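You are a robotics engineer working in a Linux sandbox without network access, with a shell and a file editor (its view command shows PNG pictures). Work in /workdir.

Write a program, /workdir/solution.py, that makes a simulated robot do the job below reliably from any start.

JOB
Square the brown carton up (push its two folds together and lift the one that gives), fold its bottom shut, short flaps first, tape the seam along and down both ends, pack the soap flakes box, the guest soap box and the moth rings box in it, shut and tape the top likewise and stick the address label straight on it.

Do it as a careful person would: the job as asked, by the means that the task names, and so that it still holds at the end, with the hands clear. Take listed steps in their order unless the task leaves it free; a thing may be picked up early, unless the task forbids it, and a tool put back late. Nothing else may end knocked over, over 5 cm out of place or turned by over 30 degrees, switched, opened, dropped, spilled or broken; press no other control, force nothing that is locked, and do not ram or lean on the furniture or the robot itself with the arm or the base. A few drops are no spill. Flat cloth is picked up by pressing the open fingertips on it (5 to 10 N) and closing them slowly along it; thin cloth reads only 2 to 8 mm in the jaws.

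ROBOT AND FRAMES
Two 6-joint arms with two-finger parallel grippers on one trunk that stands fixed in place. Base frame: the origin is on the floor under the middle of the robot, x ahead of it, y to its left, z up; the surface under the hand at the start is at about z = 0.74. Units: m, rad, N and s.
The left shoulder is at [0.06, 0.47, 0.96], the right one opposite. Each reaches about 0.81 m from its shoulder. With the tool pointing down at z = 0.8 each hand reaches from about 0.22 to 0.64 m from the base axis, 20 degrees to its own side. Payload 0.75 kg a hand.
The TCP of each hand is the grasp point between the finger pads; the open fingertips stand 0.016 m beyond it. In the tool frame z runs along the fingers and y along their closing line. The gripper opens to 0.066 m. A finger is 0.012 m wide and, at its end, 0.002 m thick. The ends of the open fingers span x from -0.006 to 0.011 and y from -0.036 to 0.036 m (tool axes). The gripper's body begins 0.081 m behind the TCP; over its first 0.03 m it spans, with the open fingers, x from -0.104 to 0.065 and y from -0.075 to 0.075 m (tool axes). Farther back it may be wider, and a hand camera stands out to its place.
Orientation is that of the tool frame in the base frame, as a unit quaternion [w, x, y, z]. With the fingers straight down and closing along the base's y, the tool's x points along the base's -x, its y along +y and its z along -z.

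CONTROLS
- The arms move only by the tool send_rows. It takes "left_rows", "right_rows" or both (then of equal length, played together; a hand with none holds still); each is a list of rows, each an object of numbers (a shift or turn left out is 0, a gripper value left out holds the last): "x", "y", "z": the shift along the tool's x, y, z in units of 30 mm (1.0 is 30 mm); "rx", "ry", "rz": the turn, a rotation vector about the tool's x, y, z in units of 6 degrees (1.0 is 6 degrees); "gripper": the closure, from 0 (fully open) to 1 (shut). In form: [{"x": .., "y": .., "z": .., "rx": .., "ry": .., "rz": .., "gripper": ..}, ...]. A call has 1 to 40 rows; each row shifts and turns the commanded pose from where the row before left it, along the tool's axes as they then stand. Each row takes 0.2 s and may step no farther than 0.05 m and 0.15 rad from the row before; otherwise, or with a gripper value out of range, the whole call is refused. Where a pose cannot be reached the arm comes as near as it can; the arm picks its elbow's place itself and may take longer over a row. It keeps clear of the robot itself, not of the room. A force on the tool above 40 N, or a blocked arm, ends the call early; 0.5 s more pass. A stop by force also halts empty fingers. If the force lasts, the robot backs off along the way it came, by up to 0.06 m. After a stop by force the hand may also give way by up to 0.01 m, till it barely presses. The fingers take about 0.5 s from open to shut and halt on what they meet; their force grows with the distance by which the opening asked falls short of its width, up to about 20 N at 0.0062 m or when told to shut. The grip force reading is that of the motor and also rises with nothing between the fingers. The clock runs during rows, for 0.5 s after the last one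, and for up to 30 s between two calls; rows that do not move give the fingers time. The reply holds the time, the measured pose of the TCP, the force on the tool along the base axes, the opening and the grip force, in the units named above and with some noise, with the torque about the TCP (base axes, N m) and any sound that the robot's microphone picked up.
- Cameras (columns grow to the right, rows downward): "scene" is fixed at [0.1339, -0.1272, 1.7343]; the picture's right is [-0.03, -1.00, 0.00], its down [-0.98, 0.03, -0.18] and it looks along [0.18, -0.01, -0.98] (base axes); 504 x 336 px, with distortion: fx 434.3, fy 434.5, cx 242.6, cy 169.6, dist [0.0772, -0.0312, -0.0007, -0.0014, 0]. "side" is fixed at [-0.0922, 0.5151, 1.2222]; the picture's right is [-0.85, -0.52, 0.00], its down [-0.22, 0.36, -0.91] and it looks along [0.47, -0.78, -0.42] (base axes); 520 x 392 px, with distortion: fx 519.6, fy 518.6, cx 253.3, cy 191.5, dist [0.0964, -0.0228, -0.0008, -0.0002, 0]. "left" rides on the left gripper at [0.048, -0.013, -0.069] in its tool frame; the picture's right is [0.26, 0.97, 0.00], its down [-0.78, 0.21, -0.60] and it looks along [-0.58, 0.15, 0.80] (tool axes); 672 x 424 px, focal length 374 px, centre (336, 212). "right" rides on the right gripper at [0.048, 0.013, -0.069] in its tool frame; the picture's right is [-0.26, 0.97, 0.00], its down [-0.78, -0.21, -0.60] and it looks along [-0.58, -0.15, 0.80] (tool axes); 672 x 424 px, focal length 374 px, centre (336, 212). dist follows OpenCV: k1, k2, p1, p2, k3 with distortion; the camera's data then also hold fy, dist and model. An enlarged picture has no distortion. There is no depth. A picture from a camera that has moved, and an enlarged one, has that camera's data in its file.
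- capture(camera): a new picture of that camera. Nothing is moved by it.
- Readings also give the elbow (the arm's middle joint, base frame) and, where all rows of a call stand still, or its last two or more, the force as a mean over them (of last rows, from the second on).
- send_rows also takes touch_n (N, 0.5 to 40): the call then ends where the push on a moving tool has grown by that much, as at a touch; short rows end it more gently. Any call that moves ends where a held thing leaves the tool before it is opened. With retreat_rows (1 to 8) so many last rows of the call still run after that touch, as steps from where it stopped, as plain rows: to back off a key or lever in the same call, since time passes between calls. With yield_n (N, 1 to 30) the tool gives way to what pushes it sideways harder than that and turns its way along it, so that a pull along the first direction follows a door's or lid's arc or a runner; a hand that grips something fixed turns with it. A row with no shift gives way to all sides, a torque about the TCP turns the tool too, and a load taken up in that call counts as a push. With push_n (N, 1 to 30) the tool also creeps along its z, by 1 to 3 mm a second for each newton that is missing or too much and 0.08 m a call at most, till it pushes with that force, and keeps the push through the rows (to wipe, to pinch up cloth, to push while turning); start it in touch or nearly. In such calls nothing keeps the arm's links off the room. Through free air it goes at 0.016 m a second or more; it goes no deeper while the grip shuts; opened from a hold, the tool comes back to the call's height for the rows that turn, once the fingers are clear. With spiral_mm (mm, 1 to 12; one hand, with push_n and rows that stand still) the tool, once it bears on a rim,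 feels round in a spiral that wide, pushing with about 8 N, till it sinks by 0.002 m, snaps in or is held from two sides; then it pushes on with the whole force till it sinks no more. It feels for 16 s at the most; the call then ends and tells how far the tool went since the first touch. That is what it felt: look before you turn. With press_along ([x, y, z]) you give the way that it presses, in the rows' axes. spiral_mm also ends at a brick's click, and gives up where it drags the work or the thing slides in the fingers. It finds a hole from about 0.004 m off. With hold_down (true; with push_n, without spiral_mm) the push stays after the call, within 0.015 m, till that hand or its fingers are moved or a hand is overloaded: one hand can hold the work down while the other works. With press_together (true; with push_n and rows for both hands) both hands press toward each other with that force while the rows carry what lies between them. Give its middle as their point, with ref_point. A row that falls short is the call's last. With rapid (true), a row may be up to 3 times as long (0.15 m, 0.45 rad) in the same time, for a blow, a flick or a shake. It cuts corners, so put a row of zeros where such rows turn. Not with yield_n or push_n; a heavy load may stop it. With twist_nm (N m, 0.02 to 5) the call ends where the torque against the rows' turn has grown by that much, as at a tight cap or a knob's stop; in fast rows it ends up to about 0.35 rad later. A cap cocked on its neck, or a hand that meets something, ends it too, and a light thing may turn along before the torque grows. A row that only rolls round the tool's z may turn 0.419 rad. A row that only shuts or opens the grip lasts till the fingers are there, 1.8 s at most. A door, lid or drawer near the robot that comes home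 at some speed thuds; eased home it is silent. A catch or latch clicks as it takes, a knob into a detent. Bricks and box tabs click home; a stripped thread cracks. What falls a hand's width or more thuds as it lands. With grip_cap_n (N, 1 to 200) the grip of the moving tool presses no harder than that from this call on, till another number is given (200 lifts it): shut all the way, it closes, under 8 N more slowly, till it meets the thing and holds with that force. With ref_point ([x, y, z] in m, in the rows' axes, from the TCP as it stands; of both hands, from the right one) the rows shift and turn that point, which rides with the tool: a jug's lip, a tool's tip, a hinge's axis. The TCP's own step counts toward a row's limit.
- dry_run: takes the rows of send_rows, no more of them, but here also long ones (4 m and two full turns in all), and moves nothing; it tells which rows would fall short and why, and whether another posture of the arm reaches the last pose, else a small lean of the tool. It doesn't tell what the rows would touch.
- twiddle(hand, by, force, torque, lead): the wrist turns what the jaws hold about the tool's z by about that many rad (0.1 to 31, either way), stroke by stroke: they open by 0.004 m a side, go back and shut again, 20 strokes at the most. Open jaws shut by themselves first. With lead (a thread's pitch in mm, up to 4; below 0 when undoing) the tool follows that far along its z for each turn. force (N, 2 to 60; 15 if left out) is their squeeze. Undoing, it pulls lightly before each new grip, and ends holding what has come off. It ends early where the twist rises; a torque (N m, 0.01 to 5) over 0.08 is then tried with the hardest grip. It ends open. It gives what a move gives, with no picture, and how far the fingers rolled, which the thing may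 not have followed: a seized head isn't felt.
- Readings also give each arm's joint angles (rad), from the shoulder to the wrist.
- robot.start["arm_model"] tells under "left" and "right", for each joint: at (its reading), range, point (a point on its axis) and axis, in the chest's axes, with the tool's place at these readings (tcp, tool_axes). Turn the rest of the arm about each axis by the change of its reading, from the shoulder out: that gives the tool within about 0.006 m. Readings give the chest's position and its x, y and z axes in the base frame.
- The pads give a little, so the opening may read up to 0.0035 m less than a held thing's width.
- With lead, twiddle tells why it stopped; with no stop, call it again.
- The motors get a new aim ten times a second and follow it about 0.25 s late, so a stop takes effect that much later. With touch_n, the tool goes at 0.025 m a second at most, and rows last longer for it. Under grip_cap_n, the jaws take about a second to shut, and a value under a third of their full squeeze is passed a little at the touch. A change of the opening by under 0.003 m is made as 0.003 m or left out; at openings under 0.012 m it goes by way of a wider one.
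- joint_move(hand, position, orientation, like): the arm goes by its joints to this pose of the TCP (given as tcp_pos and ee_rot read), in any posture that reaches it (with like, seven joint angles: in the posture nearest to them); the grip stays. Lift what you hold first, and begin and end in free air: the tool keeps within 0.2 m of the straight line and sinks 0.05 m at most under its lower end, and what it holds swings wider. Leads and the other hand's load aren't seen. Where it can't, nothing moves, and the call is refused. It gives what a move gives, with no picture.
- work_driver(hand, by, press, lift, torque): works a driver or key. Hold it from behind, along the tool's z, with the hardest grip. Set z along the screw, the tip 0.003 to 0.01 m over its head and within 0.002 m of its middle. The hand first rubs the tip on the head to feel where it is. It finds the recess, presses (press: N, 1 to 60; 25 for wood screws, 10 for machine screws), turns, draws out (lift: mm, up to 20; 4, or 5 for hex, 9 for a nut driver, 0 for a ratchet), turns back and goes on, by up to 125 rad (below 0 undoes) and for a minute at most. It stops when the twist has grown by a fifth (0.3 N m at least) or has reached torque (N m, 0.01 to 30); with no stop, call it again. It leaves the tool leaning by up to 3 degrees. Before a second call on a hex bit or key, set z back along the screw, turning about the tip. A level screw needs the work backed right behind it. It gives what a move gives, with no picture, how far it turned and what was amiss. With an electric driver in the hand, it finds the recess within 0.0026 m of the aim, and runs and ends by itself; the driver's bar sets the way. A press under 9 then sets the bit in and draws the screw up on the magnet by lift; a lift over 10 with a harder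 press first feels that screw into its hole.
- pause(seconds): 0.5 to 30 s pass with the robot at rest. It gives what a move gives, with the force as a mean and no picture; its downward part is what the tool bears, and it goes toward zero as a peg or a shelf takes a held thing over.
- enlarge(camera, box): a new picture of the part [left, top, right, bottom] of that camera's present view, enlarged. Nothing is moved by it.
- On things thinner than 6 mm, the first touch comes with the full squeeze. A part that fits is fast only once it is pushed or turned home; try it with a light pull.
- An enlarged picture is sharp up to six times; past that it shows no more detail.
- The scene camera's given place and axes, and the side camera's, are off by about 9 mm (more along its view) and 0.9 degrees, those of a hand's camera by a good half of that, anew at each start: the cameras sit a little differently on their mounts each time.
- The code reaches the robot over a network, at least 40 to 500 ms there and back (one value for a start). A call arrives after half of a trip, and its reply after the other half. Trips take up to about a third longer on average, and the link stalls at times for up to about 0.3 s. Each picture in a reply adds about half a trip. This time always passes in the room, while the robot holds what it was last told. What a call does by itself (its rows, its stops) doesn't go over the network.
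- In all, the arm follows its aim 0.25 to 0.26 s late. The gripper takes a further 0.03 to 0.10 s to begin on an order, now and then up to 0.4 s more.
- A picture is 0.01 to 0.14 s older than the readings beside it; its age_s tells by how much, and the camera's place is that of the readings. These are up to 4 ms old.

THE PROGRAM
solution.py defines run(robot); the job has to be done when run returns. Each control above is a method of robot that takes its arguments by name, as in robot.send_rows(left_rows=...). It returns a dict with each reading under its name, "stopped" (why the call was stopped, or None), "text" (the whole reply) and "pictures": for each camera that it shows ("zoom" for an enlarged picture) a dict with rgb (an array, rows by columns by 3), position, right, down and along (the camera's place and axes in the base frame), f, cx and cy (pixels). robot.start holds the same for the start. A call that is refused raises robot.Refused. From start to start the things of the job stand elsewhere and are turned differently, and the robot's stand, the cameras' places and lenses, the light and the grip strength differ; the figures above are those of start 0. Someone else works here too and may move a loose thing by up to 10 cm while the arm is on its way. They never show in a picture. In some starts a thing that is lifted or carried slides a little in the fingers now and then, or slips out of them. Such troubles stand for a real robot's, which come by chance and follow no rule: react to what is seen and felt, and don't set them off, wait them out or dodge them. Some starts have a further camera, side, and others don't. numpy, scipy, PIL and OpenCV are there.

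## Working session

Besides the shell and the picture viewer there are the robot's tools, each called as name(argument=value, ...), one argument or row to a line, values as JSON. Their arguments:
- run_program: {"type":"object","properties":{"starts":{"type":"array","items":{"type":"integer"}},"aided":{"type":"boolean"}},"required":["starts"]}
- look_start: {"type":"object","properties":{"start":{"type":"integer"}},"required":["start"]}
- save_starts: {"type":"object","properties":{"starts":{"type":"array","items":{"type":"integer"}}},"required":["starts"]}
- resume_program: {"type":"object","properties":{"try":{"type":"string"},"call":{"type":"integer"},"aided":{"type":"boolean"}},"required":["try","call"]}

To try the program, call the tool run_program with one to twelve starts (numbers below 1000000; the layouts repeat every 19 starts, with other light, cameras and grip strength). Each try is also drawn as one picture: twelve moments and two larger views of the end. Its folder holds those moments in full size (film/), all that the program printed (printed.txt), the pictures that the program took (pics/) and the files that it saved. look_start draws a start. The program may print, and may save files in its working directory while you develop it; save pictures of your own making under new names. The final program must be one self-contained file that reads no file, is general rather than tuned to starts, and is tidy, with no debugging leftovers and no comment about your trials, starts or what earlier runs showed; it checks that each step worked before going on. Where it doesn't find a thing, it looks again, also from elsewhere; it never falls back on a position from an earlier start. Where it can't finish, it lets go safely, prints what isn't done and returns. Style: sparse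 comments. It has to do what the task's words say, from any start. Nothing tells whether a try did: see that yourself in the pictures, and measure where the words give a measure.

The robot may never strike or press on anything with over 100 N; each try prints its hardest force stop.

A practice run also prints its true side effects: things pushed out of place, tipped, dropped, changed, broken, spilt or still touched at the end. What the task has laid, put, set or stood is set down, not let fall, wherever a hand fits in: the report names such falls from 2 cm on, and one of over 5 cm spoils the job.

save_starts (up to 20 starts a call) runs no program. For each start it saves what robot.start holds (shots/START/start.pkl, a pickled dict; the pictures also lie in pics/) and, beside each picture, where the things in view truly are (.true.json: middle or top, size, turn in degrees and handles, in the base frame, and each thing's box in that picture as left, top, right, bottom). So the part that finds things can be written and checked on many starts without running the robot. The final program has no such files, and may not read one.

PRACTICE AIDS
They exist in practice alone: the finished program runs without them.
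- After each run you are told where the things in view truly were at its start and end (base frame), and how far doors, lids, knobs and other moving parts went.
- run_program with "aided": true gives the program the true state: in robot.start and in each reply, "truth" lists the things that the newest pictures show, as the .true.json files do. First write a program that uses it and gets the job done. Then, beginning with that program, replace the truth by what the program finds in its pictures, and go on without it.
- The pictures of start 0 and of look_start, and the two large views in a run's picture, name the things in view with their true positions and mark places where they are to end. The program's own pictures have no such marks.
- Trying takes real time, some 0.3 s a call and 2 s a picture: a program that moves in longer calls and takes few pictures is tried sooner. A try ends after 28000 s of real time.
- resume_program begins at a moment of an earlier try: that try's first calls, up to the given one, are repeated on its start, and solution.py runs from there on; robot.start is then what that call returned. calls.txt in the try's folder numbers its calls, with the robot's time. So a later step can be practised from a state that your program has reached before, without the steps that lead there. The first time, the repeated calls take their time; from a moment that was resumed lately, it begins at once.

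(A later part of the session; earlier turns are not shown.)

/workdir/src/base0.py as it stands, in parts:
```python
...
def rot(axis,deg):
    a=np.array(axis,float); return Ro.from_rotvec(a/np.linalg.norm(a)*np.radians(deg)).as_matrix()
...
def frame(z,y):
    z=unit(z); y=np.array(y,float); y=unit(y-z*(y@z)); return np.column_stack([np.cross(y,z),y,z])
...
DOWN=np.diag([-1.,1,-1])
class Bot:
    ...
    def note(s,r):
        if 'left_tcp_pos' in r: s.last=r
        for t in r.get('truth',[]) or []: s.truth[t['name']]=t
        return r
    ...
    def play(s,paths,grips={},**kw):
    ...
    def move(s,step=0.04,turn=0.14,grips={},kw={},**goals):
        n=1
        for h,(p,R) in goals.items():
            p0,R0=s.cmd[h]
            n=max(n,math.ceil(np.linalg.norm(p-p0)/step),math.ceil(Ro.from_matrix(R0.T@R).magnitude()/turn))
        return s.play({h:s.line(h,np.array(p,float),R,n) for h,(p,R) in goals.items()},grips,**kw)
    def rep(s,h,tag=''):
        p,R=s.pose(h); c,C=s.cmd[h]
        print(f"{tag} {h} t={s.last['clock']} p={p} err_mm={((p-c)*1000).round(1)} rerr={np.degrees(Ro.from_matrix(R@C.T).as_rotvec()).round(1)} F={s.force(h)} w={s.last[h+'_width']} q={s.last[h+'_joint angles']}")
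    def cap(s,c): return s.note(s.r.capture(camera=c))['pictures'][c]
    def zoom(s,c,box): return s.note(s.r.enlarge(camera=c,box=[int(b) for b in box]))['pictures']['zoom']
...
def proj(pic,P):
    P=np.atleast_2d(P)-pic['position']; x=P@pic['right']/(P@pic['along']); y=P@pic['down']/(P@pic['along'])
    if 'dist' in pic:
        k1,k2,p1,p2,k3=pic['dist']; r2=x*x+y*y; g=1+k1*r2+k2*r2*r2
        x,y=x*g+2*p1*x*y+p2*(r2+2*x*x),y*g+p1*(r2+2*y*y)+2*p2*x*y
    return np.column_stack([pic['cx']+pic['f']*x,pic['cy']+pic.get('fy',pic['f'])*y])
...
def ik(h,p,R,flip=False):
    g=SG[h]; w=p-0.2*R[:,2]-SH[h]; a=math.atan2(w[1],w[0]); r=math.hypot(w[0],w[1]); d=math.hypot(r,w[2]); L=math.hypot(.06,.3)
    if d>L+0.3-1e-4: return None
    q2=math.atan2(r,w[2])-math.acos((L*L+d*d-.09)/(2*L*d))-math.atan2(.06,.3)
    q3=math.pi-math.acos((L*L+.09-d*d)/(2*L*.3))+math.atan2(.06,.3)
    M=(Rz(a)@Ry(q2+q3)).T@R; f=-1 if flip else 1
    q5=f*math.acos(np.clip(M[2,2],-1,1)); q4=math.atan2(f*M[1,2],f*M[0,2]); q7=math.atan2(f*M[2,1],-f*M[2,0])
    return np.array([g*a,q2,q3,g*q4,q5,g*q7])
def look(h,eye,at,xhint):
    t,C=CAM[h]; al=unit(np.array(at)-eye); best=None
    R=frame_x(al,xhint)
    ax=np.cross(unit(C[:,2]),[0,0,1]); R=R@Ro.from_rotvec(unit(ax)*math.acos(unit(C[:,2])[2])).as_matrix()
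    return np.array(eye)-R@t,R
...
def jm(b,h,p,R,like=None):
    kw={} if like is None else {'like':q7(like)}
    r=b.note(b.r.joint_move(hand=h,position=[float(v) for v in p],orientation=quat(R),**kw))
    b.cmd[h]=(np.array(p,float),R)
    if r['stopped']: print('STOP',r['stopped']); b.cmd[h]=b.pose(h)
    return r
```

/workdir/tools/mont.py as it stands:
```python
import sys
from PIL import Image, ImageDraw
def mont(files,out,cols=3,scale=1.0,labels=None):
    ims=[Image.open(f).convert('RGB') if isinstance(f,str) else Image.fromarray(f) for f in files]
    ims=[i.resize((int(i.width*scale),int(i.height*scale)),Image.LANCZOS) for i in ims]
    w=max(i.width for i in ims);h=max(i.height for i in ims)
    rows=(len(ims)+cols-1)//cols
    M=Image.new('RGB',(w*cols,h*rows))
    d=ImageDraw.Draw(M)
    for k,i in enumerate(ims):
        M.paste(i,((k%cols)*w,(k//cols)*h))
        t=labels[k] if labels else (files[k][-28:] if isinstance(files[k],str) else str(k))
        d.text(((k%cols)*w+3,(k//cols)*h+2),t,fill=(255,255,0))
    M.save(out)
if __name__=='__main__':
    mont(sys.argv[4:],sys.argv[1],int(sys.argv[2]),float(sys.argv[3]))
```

run_program(
  starts=[5],
  aided=true,
)

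```text
start 5: the program crashed; ended at 8 s after 8 calls; force stops 0; side effects: none; picture: runs/004_start5/film.png
truly, at the start (base frame, m): brown carton middle [0.295, -0.076, 0.742], turned -76.0 degrees; soap flakes box middle [0.325, 0.109, 0.77], turned 108.0 degrees; brown carton inside top [0.254, -0.087, 0.818], turned -76.0 degrees; guest soap box middle [0.33, 0.199, 0.76], turned -111.0 degrees; moth rings box middle [0.229, 0.177, 0.771], turned -105.0 degrees; address label middle [0.487, 0.167, 0.815], turned -85.0 degrees; label feeder middle [0.513, 0.17, 0.777], turned -85.0 degrees; brown carton back wall middle [0.331, -0.222, 0.751], turned to 178.0 degrees (shut 90.0, open 0.0); brown carton back top flap middle [0.415, -0.201, 0.751], turned to 0.0 degrees (shut 90.0, open 0.0); brown carton left top flap middle [0.367, -0.027, 0.748], turned to 0.0 degrees (shut 90.0, open 0.0); brown carton left wall middle [0.287, -0.047, 0.748], turned to 2.0 degrees (shut 90.0, open 0.0); brown carton front top flap middle [0.379, -0.055, 0.742], turned to 0.0 degrees (shut 90.0, open 0.0); brown carton back bottom flap middle [0.247, -0.243, 0.751], turned to 0.0 degrees (shut 90.0, open 0.0); brown carton front bottom flap middle [0.211, -0.097, 0.742], turned to 0.0 degrees (shut 90.0, open 0.0); brown carton left bottom flap middle [0.207, -0.067, 0.748], turned to 0.0 degrees (shut 90.0, open 0.0); carton leaflet middle [0.584, -0.128, 0.873], turned -89.0 degrees
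truly, at the end (base frame, m): brown carton middle [0.295, -0.076, 0.742], turned -76.0 degrees; soap flakes box middle [0.325, 0.109, 0.77], turned 108.0 degrees; brown carton inside top [0.254, -0.087, 0.818], turned -76.0 degrees; guest soap box middle [0.33, 0.199, 0.76], turned -111.0 degrees; moth rings box middle [0.229, 0.177, 0.771], turned -105.0 degrees; address label middle [0.487, 0.167, 0.815], turned -85.0 degrees; red tape gun middle [0.447, -0.48, 0.769], turned 3.0 degrees; label feeder middle [0.513, 0.17, 0.777], turned -85.0 degrees; brown carton left top flap middle [0.367, -0.027, 0.748], turned to 0.0 degrees (shut 90.0, open 0.0); brown carton left wall middle [0.287, -0.047, 0.748], turned to 2.0 degrees (shut 90.0, open 0.0); brown carton front top flap middle [0.379, -0.055, 0.742], turned to 0.0 degrees (shut 90.0, open 0.0); brown carton left bottom flap middle [0.207, -0.067, 0.748], turned to 0.0 degrees (shut 90.0, open 0.0); brown carton front bottom flap middle [0.211, -0.097, 0.742], turned to 0.0 degrees (shut 90.0, open 0.0); brown carton right wall middle [0.339, -0.251, 0.744], turned to 2.0 degrees (shut 90.0, open 0.0); brown carton back top flap middle [0.415, -0.201, 0.751], turned to 0.0 degrees (shut 90.0, open 0.0); brown carton back wall middle [0.331, -0.222, 0.751], turned to 178.0 degrees (shut 90.0, open 0.0)
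truly, parts that move: brown carton back wall turns from 90 (shut) to 0 (open) degrees: 178 at the start, 178 to 178 on the way, 178 at the end; brown carton back top flap turns from 90 (shut) to 0 (open) degrees: 0 at the start, 0 to 0 on the way, 0 at the end; brown carton left top flap turns from 90 (shut) to 0 (open) degrees: 0 at the start, 0 to 0 on the way, 0 at the end; brown carton left wall turns from 90 (shut) to 0 (open) degrees: 2 at the start, 2 to 2 on the way, 2 at the end; brown carton front top flap turns from 90 (shut) to 0 (open) degrees: 0 at the start, 0 to 0 on the way, 0 at the end; brown carton back bottom flap turns from 90 (shut) to 0 (open) degrees: 0 at the start, 0 to 0 on the way, 0 at the end; brown carton front bottom flap turns from 90 (shut) to 0 (open) degrees: 0 at the start, 0 to 0 on the way, 0 at the end; brown carton left bottom flap turns from 90 (shut) to 0 (open) degrees: 0 at the start, 0 to 0 on the way, 0 at the end
{'name': 'red tape gun', 'centre': [0.447, -0.48, 0.769], 'size': [0.307, 0.125, 0.058], 'yaw': 3.0, 'tilt': 0, 'foot_top_z': [0.74, 0.798], 'handles': [[0.354, -0.502, 0.769]]}
 right t=5.3 p=[ 0.5843 -0.5139  0.9318] err_mm=[-1.3 -1.2 -2.2] rerr=[ 0.3  0.5 -0.8] F=[ 1.3 -0.2  2.8] w=0.066 q=[-0.031, 0.293, 0.0, 1.754, -0.295, 0.49, -2.943]
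 right t=7.3 p=[ 0.4577 -0.4807  1.0528] err_mm=[  4.1  -1.1 -11.2] rerr=[-0.3  1.5 -0.1] F=[ 7.5  0.5 -0.4] w=0.066 q=[0.073, -0.225, 0.0, 1.963, -0.271, 0.833, -2.946]
Traceback (most recent call last):
  File "solution.py", line 113, in run
    b.zoom('right',[u-110,v-70,u+110,v+70])
    ~~~~~~^^^^^^^^^^^^^^^^^^^^^^^^^^^^^^^^^
  File "solution.py", line 59, in zoom
    def zoom(s,c,box): return s.note(s.r.enlarge(camera=c,box=[int(b) for b in box]))['pictures']['zoom']
                                     ~~~~~~~~~~~^^^^^^^^^^^^^^^^^^^^^^^^^^^^^^^^^^^^
Refused: -1 is not a number from 0 to 424
```

```bash
cd /workdir; python3 - <<'E'
s=open('src/base0.py').read()
s=s.replace("""    def zoom(s,c,box): return s.note(s.r.enlarge(camera=c,box=[int(b) for b in box]))['pictures']['zoom']""","""    def zoom(s,c,box):
        W,H={'scene':(504,336),'side':(520,392)}.get(c,(672,424))
        box=np.array(box,float); box[[0,2]]+=max(0,-box[0])-max(0,box[2]-W); box[[1,3]]+=max(0,-box[1])-max(0,box[3]-H)
        return s.note(s.r.enlarge(camera=c,box=[int(b) for b in box]))['pictures']['zoom']""")
open('src/base0.py','w').write(s)
E
cat src/base0.py src/e1.py > solution.py
```

```text
(no output)
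```

run_program(
  starts=[5],
  aided=true,
)

```text
start 5: the program crashed; ended at 21 s after 19 calls; force stops 0; side effects: none; picture: runs/005_start5/film.png
truly, at the start (base frame, m): brown carton middle [0.295, -0.076, 0.742], turned -76.0 degrees; soap flakes box middle [0.325, 0.109, 0.77], turned 108.0 degrees; brown carton inside top [0.254, -0.087, 0.818], turned -76.0 degrees; guest soap box middle [0.33, 0.199, 0.76], turned -111.0 degrees; moth rings box middle [0.229, 0.177, 0.771], turned -105.0 degrees; address label middle [0.487, 0.167, 0.815], turned -85.0 degrees; label feeder middle [0.513, 0.17, 0.777], turned -85.0 degrees; brown carton back wall middle [0.331, -0.222, 0.751], turned to 178.0 degrees (shut 90.0, open 0.0); brown carton back top flap middle [0.415, -0.201, 0.751], turned to 0.0 degrees (shut 90.0, open 0.0); brown carton left top flap middle [0.367, -0.027, 0.748], turned to 0.0 degrees (shut 90.0, open 0.0); brown carton left wall middle [0.287, -0.047, 0.748], turned to 2.0 degrees (shut 90.0, open 0.0); brown carton front top flap middle [0.379, -0.055, 0.742], turned to 0.0 degrees (shut 90.0, open 0.0); brown carton back bottom flap middle [0.247, -0.243, 0.751], turned to 0.0 degrees (shut 90.0, open 0.0); brown carton front bottom flap middle [0.211, -0.097, 0.742], turned to 0.0 degrees (shut 90.0, open 0.0); brown carton left bottom flap middle [0.207, -0.067, 0.748], turned to 0.0 degrees (shut 90.0, open 0.0); carton leaflet middle [0.584, -0.128, 0.873], turned -89.0 degrees
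truly, at the end (base frame, m): brown carton middle [0.295, -0.076, 0.742], turned -76.0 degrees; soap flakes box middle [0.325, 0.109, 0.77], turned 108.0 degrees; brown carton inside top [0.254, -0.087, 0.818], turned -76.0 degrees; guest soap box middle [0.33, 0.199, 0.76], turned -111.0 degrees; moth rings box middle [0.229, 0.177, 0.771], turned -105.0 degrees; address label middle [0.487, 0.167, 0.815], turned -85.0 degrees; brown carton left wall middle [0.287, -0.047, 0.748], turned to 2.0 degrees (shut 90.0, open 0.0); brown carton left top flap middle [0.367, -0.027, 0.748], turned to 0.0 degrees (shut 90.0, open 0.0); brown carton left bottom flap middle [0.207, -0.067, 0.748], turned to 0.0 degrees (shut 90.0, open 0.0); brown carton front top flap middle [0.379, -0.055, 0.742], turned to 0.0 degrees (shut 90.0, open 0.0); brown carton front bottom flap middle [0.211, -0.097, 0.742], turned to 0.0 degrees (shut 90.0, open 0.0); brown carton back wall middle [0.331, -0.222, 0.751], turned to 178.0 degrees (shut 90.0, open 0.0); brown carton back top flap middle [0.415, -0.201, 0.751], turned to 0.0 degrees (shut 90.0, open 0.0); brown carton back bottom flap middle [0.247, -0.243, 0.751], turned to 0.0 degrees (shut 90.0, open 0.0); label feeder middle [0.513, 0.17, 0.777], turned -85.0 degrees; carton leaflet middle [0.604, -0.136, 0.873], turned -83.0 degrees
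truly, parts that move: brown carton back wall turns from 90 (shut) to 0 (open) degrees: 178 at the start, 178 to 178 on the way, 178 at the end; brown carton back top flap turns from 90 (shut) to 0 (open) degrees: 0 at the start, 0 to 0 on the way, 0 at the end; brown carton left top flap turns from 90 (shut) to 0 (open) degrees: 0 at the start, 0 to 0 on the way, 0 at the end; brown carton left wall turns from 90 (shut) to 0 (open) degrees: 2 at the start, 2 to 2 on the way, 2 at the end; brown carton front top flap turns from 90 (shut) to 0 (open) degrees: 0 at the start, 0 to 0 on the way, 0 at the end; brown carton back bottom flap turns from 90 (shut) to 0 (open) degrees: 0 at the start, 0 to 0 on the way, 0 at the end; brown carton front bottom flap turns from 90 (shut) to 0 (open) degrees: 0 at the start, 0 to 0 on the way, 0 at the end; brown carton left bottom flap turns from 90 (shut) to 0 (open) degrees: 0 at the start, 0 to 0 on the way, 0 at the end
{'name': 'red tape gun', 'centre': [0.447, -0.48, 0.769], 'size': [0.307, 0.125, 0.058], 'yaw': 3.0, 'tilt': 0, 'foot_top_z': [0.74, 0.798], 'handles': [[0.354, -0.502, 0.769]]}
 right t=5.3 p=[ 0.5843 -0.5139  0.9318] err_mm=[-1.3 -1.2 -2.2] rerr=[ 0.3  0.5 -0.8] F=[ 1.3 -0.2  2.8] w=0.066 q=[-0.031, 0.293, 0.0, 1.754, -0.295, 0.49, -2.943]
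 right t=7.3 p=[ 0.4577 -0.4807  1.0528] err_mm=[  4.1  -1.1 -11.2] rerr=[-0.3  1.5 -0.1] F=[ 7.5  0.5 -0.4] w=0.066 q=[0.073, -0.225, 0.0, 1.963, -0.271, 0.833, -2.946]
 right t=10.1 p=[ 0.5395 -0.3766  0.9039] err_mm=[-3.5 -2.8 -6. ] rerr=[ 0.   1.1 -0.5] F=[-5.  -4.4  2.5] w=0.066 q=[0.557, 0.476, 0.0, 1.916, -1.536, 1.061, -1.852]
 right t=12.7 p=[ 0.6497 -0.438   0.9367] err_mm=[-2.4  1.  -7.7] rerr=[-0.2  0.8 -0.2] F=[-13.8  -3.6  -1.4] w=0.066 q=[0.244, 0.782, 0.0, 0.894, -0.611, 1.344, -2.883]
 right t=18.0 p=[ 0.5874 -0.6089  0.8757] err_mm=[ -3.3   2.7 -25.3] rerr=[0.7 2.4 0.6] F=[ 7.5 -2.7 -2.7] w=0.066 q=[-0.471, 0.585, 0.0, 1.506, 0.84, 0.892, 2.372]
[0.2998 0.115  1.0516] [0.7487 0.4    2.3506 2.6116 1.8619 0.2982]
Traceback (most recent call last):
  File "solution.py", line 119, in run
    jm(b,'left',p,R); b.cap('left')
    ~~^^^^^^^^^^^^^^
  File "solution.py", line 97, in jm
    r=b.note(b.r.joint_move(hand=h,position=[float(v) for v in p],orientation=quat(R),**kw))
             ~~~~~~~~~~~~~~^^^^^^^^^^^^^^^^^^^^^^^^^^^^^^^^^^^^^^^^^^^^^^^^^^^^^^^^^^^^^^^^
Refused: it found no way there; nothing moved
```

```bash
cd /workdir; ls runs/005_start5/pics/*.png; python3 tools/mont.py view/a.png 3 0.85 $(ls runs/005_start5/pics/*.png | grep -v 000_ | tail -n +2)
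```

```text
runs/005_start5/pics/000_left.png
runs/005_start5/pics/000_right.png
runs/005_start5/pics/000_scene.png
runs/005_start5/pics/000_side.png
runs/005_start5/pics/002_right.png
runs/005_start5/pics/005_right.png
runs/005_start5/pics/006_zoom.png
runs/005_start5/pics/008_right.png
runs/005_start5/pics/009_zoom.png
runs/005_start5/pics/011_right.png
runs/005_start5/pics/013_zoom.png
runs/005_start5/pics/015_right.png
runs/005_start5/pics/016_zoom.png
runs/005_start5/pics/019_right.png
runs/005_start5/pics/020_zoom.png
```

View /workdir/view/a.png

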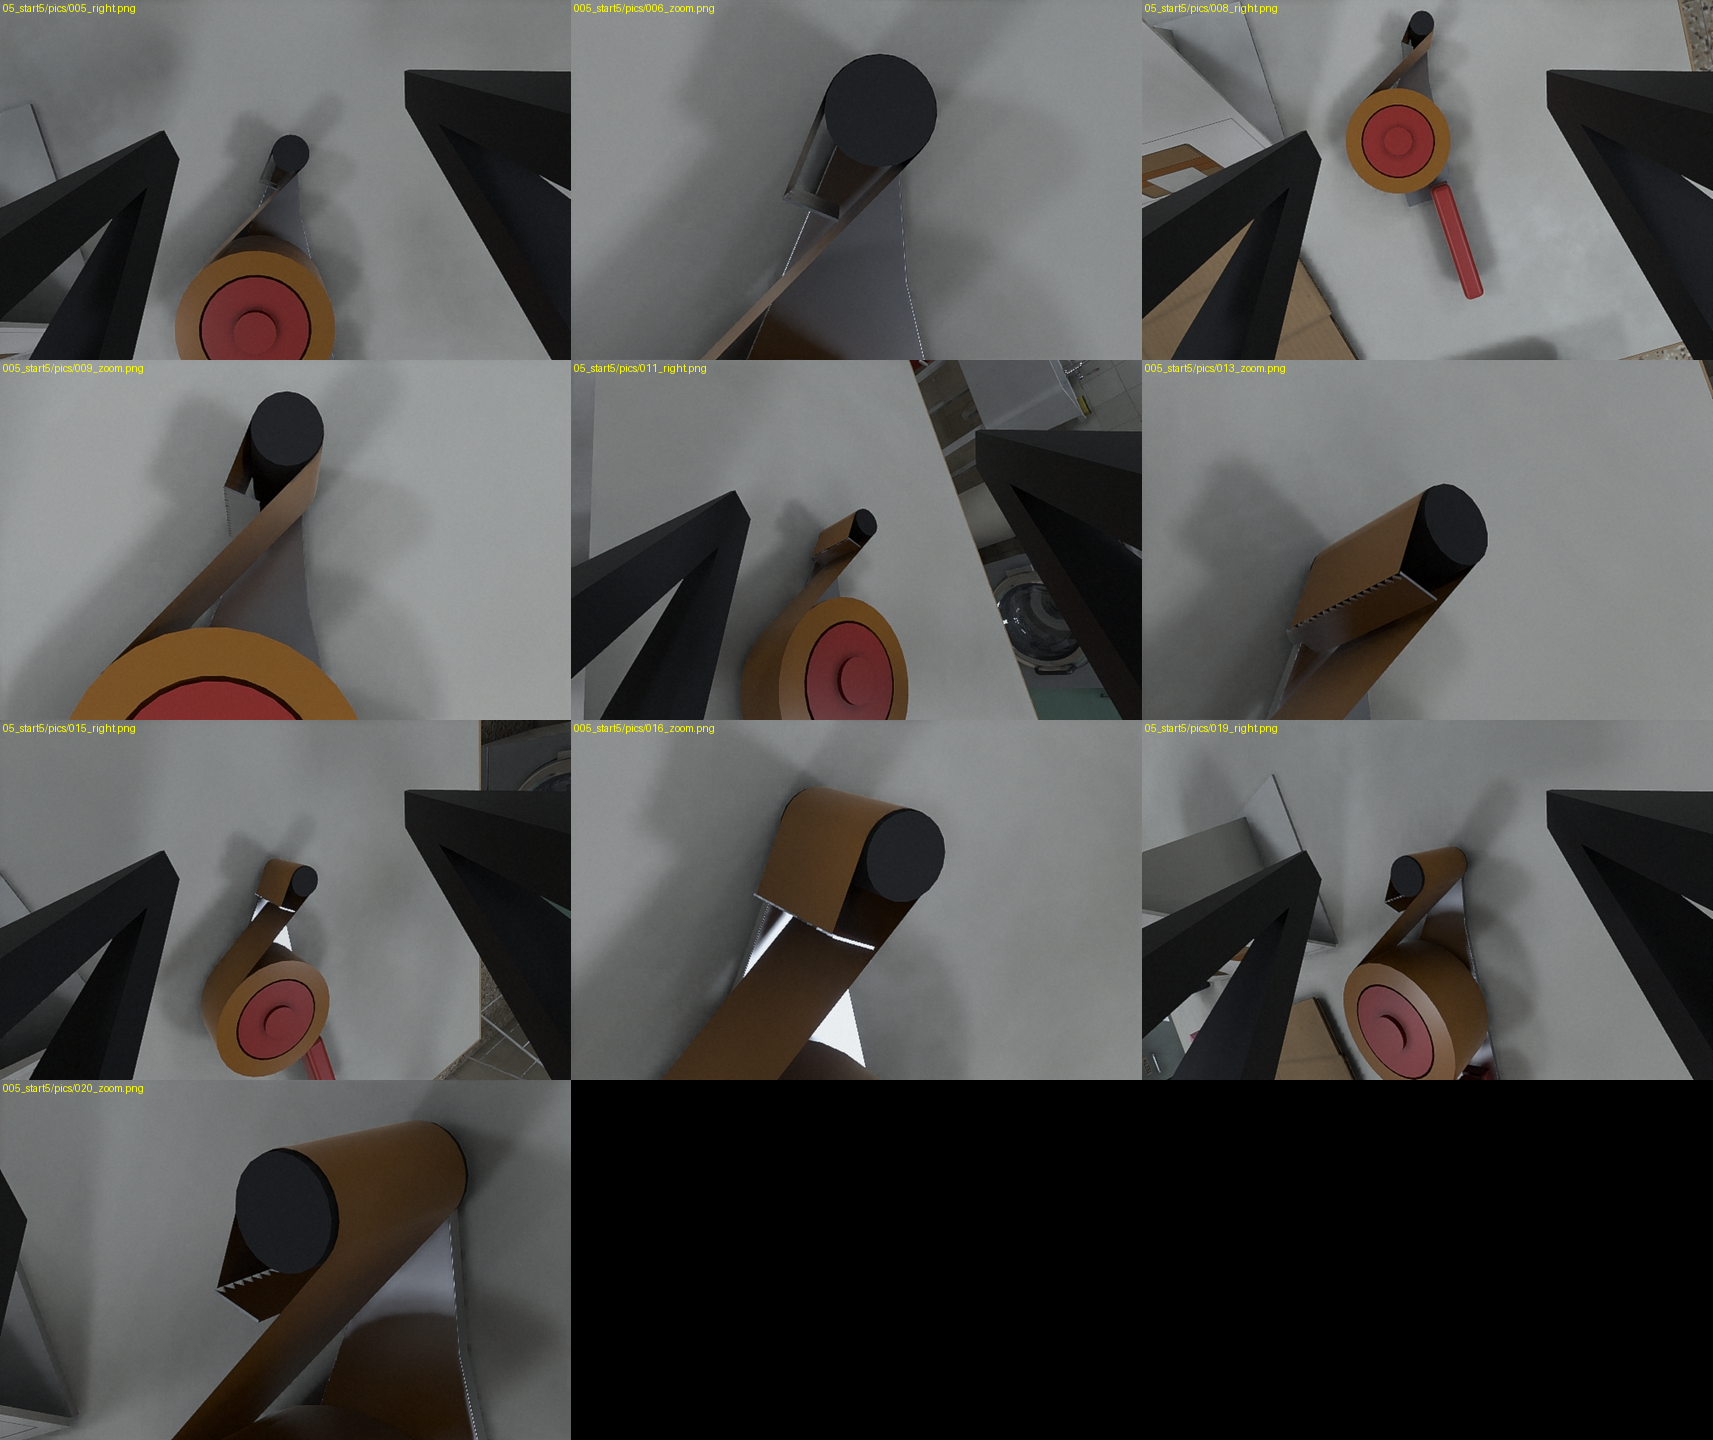

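```bash
cd /workdir; cat > tools/dv.py <<'E'
import json,numpy as np,cv2,sys
from PIL import Image
exec(open('/workdir/src/base0.py').read())
def load(f):
    f=f.replace('.png','').replace('.json','')
    d=json.load(open(f+'.json')); d={k:(np.array(v) if isinstance(v,list) else v) for k,v in d.items()}
    d['rgb']=np.array(Image.open(f+'.png').convert('RGB')); return d
def rect(pic,O,ex,ey,xr,yr,res):
    xs=np.arange(xr[0],xr[1],res); ys=np.arange(yr[1],yr[0],-res)
    X,Y=np.meshgrid(xs,ys); P=np.array(O)+X[...,None]*np.array(ex)+Y[...,None]*np.array(ey)
    uv=proj(pic,P.reshape(-1,3)).reshape(*X.shape,2).astype(np.float32)
    return cv2.remap(pic['rgb'],uv[...,0],uv[...,1],cv2.INTER_CUBIC)
def grid(im,xr,yr,res,step=0.02):
    im=im.copy()
    for x in np.arange(np.ceil(xr[0]/step)*step,xr[1],step):
        u=int(round((x-xr[0])/res)); im[::4,min(u,im.shape[1]-1)]=(0,255,255); cv2.putText(im,f'{x*1000:.0f}',(u+2,12),0,0.4,(255,255,0))
    for y in np.arange(np.ceil(yr[0]/step)*step,yr[1],step):
        v=int(round((yr[1]-y)/res)); im[min(v,im.shape[0]-1),::4]=(0,255,255); cv2.putText(im,f'{y*1000:.0f}',(2,v-2),0,0.4,(255,255,0))
    return im
def save(im,f): Image.fromarray(im).save(f)
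E
python3 - <<'E'
exec(open('/workdir/tools/dv.py').read())
Q=rot((0,0,1),3)
out=[]
for f in ['008_right','005_right']:
    p=load('/workdir/runs/005_start5/pics/'+f)
    xr=(-0.18,0.18);yr=(-0.09,0.09)
    out.append(grid(rect(p,[0.447,-0.48,0.794],Q[:,0],Q[:,1],xr,yr,0.00025),xr,yr,0.00025))
save(np.vstack(out),'/workdir/view/a.png')
E
```

```text
(no output)
```

View /workdir/view/a.png

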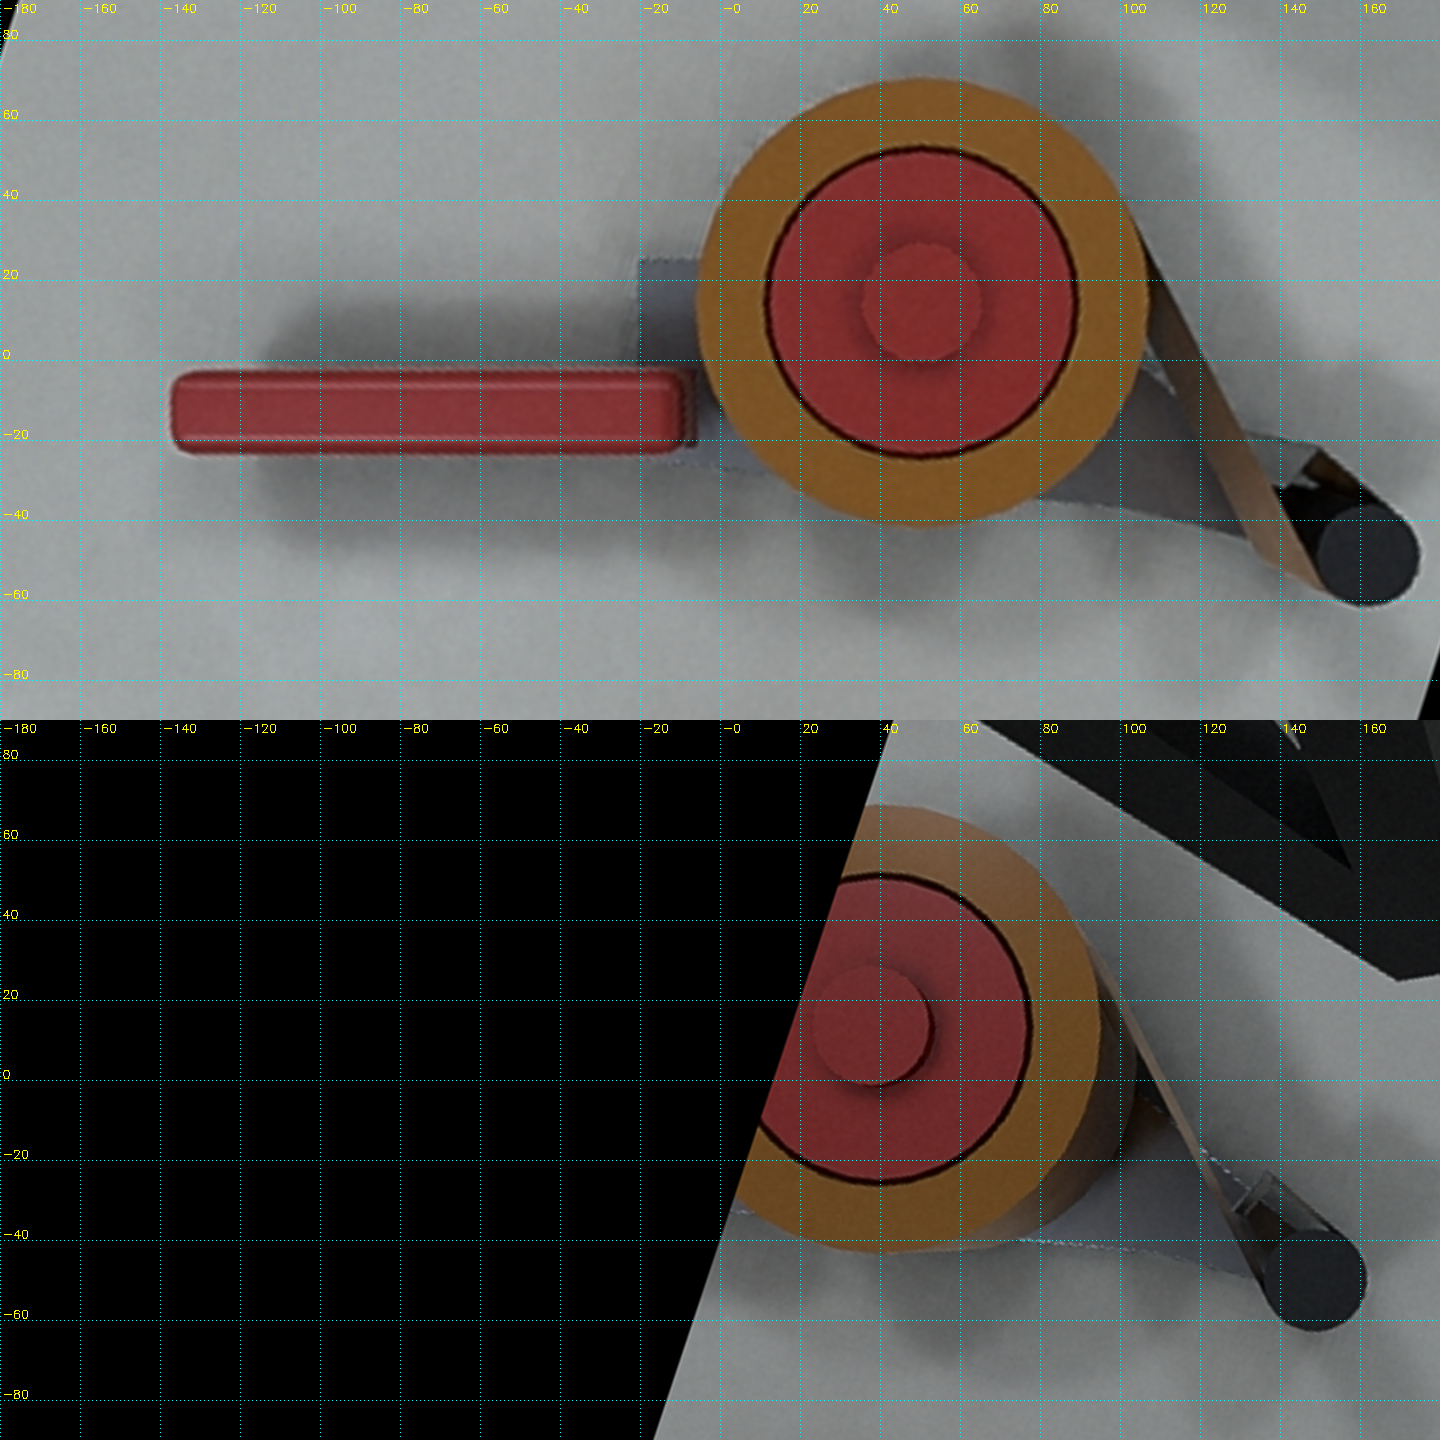

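```bash
cd /workdir; python3 - <<'E'
exec(open('/workdir/tools/dv.py').read())
sys.path.insert(0,'/workdir/tools')
from mont import mont
out=[]
for s in range(19):
    p=load(f'/workdir/shots/{s}/pics/000_scene')
    xr=(-0.5,0.8);yr=(0.05,0.85)
    im=grid(rect(p,[0,0,0.74],(0,-1,0),(1,0,0),xr,yr,0.0028),xr,yr,0.0028,0.1)
    out.append(im)
mont(out,'/workdir/view/a.png',4)
E
```

```text
(no output)
```

View /workdir/view/a.png

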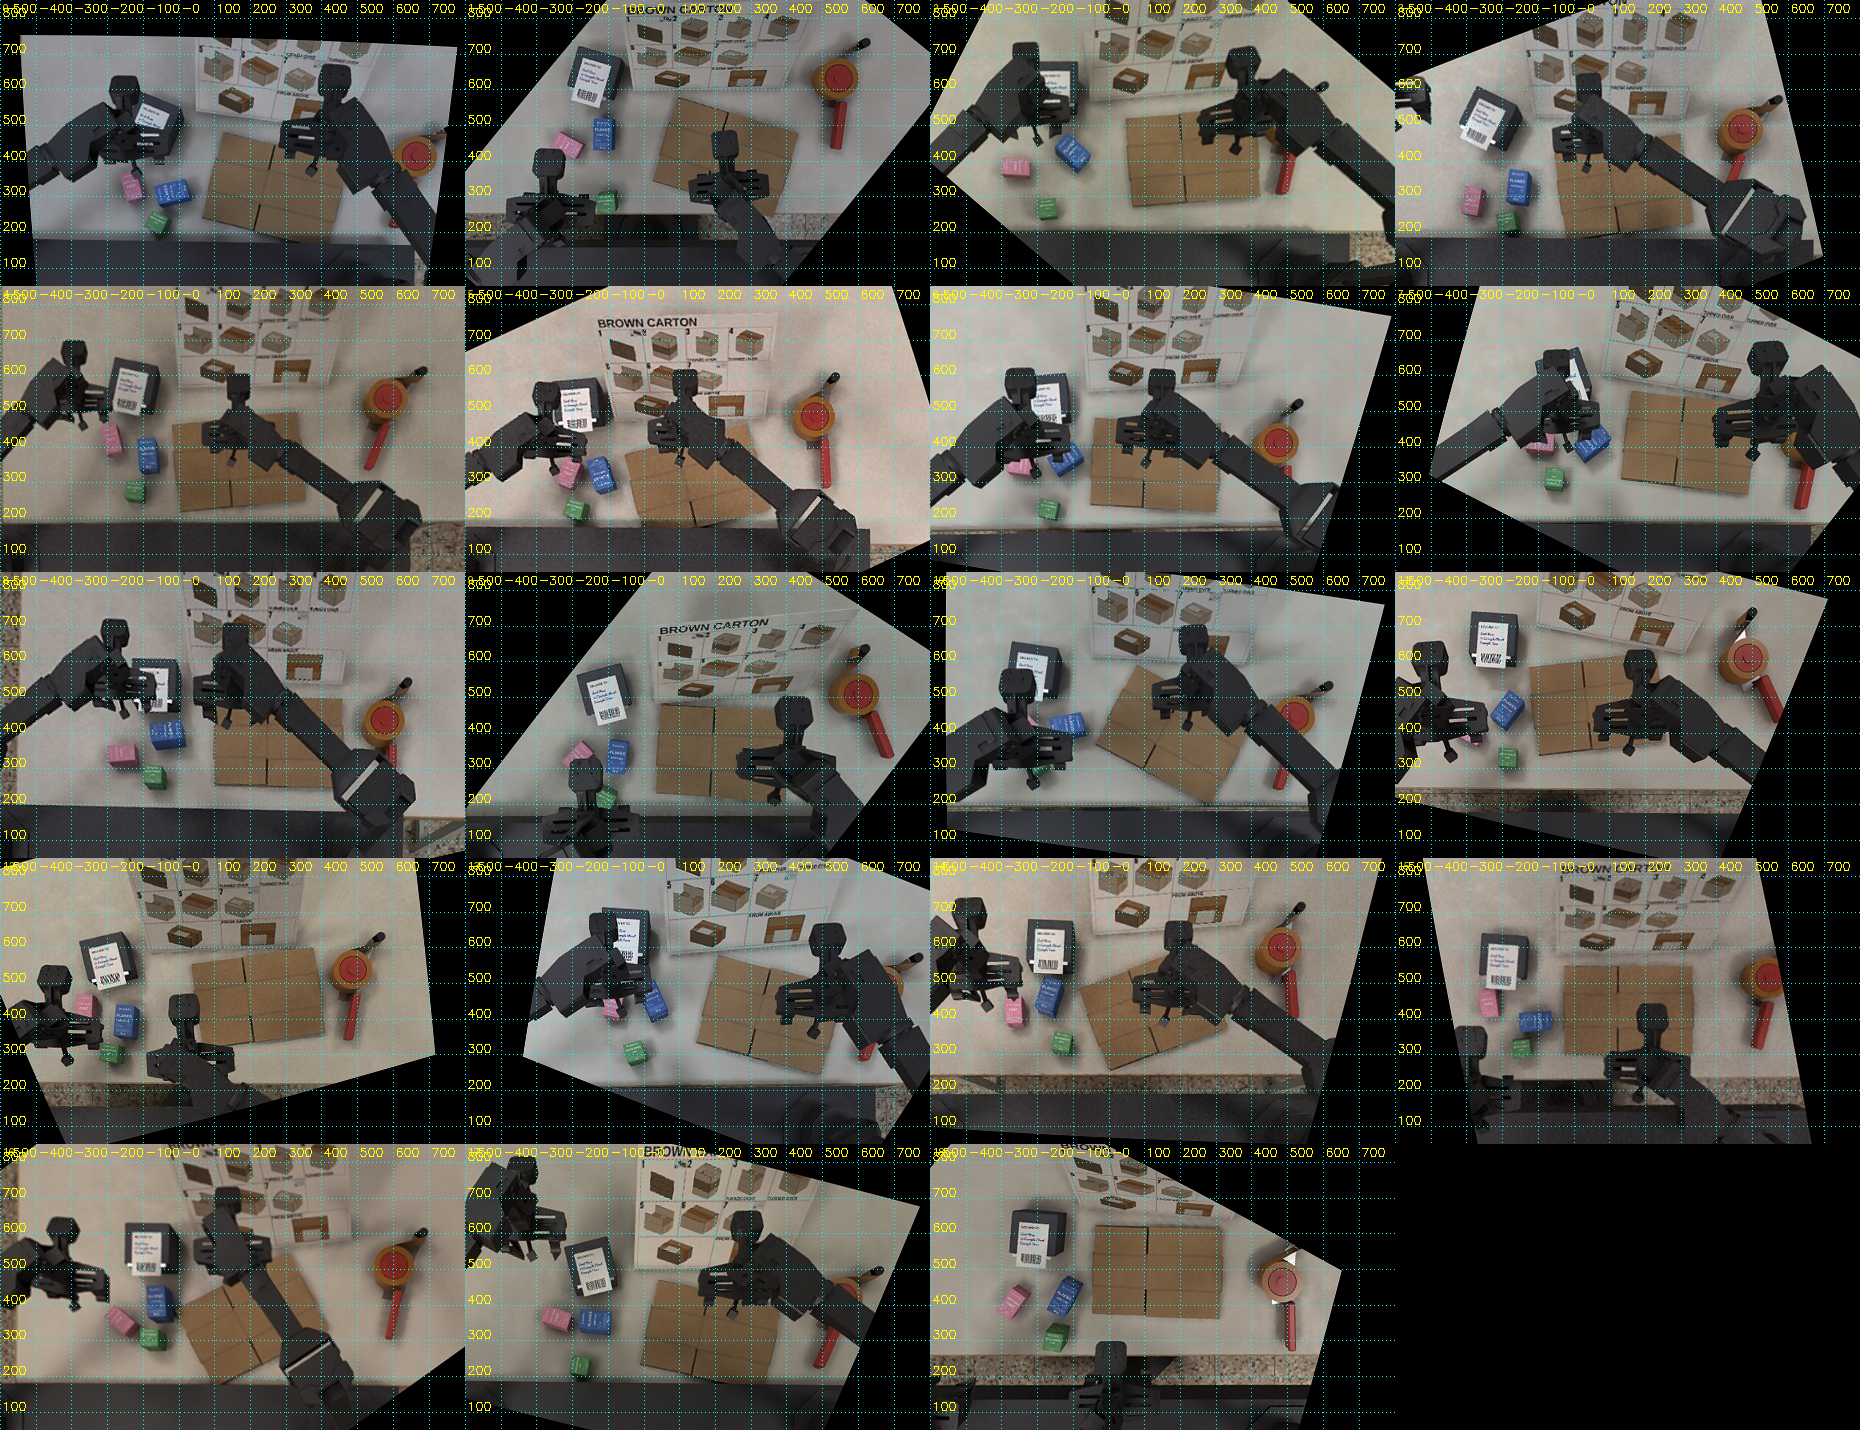

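```bash
cd /workdir; cat >> src/base0.py <<'E'
def st(b,tag='',cams=('scene',)):
    T={}
    for c in cams:
        r=b.note(b.r.capture(camera=c))
        for t in r['truth']: T[t['name']]=t
    c=T.get('brown carton') or {}
    i=T.get('brown carton inside') or {}
    print(tag,'| C',c.get('centre'),c.get('yaw'),c.get('tilt'),'| in',i.get('top'),i.get('yaw'),'|',' '.join(f"{''.join(w[:2] for w in n.split()[2:4])}={t['now']:.0f}" for n,t in sorted(T.items()) if 'now' in t))
    return T
def cframe(b):
    t=b.truth['brown carton inside']; Q=rot((0,0,1),t['yaw']); O=np.array(t['top'])+Q@[0,0.042,0]; O[2]=0.74
    return O,Q
E
cat > src/e1.py <<'E'
def run(robot):
    b=Bot(robot)
    O,Q=cframe(b); ex,ey,ez=Q.T
    b.move(right=(np.array([0.3,-0.16,1.0]),DOWN),left=(np.array([0.3,0.25,1.05]),DOWN))
    p,R=look('left',np.array([0.3,0.15,1.05]),np.array([0.3,-0.16,1.05]),(-1,0,0)); print(p,ik('left',p,R))
    try:
        jm(b,'left',p,R); b.cap('left')
        b.move(right=(b.cmd['right'][0],rot((0,0,1),-90)@DOWN)); b.cap('left')
        b.move(right=b.cmd['right'],grips={'right':1}); b.cap('left'); b.cap('right')
    except robot.Refused as e: print(e)
    b.move(right=(np.array([0.35,-0.3,1.0]),DOWN),grips={'right':0})
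    RL=frame(-ez*np.cos(0.3)+ex*np.sin(0.3),-ex)
    RR=frame(-ez*np.cos(0.3)-ex*np.sin(0.3),-ex)
    print(RL,RR)
    tipL=O+Q@[-0.112,0,0.003]; tipR=O+Q@[0.268,0,0.003]
    pl=tipL-0.016*RL[:,2]; pr=tipR-0.016*RR[:,2]
    print(ik('left',pl,RL),ik('right',pr,RR))
    jm(b,'left',pl+[0,0,0.15],RL)
    b.move(left=(pl+[0,0,0.04],RL),right=(pr+[0,0,0.04],RR),grips={'left':1,'right':1})
    b.rep('left'); b.rep('right'); st(b,'above',('scene','left','right'))
    b.move(left=(pl,RL),right=(pr,RR),step=0.01)
    b.rep('left'); b.rep('right'); st(b,'down',('scene','left','right'))
    def at(th,sq): return (O+Q@[0.105+(0.153-sq)*np.cos(np.radians(th)),0,0.003+0.15*np.sin(np.radians(th))]-0.016*RR[:,2],RR)
    b.move(right=at(0,0.008),step=0.005); b.rep('left'); b.rep('right'); st(b,'push')
    for t0,t1 in [(0,10),(10,20),(20,35),(35,50)]:
        b.play({'right':[at(t,0.008) for t in np.linspace(t0,t1,5)[1:]]}); b.rep('left'); b.rep('right'); st(b,f'arc {t1}',('scene','side'))
    b.move(right=(b.cmd['right'][0]+ex*0.12,RR),step=0.01); st(b,'released',('scene','side'))
E
cat src/base0.py src/e1.py > solution.py; cat > tools/last.sh <<'E'
#!/bin/bash
ls -d /workdir/runs/* | tail -1
E
chmod +x tools/last.sh
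```

```text
(no output)
```

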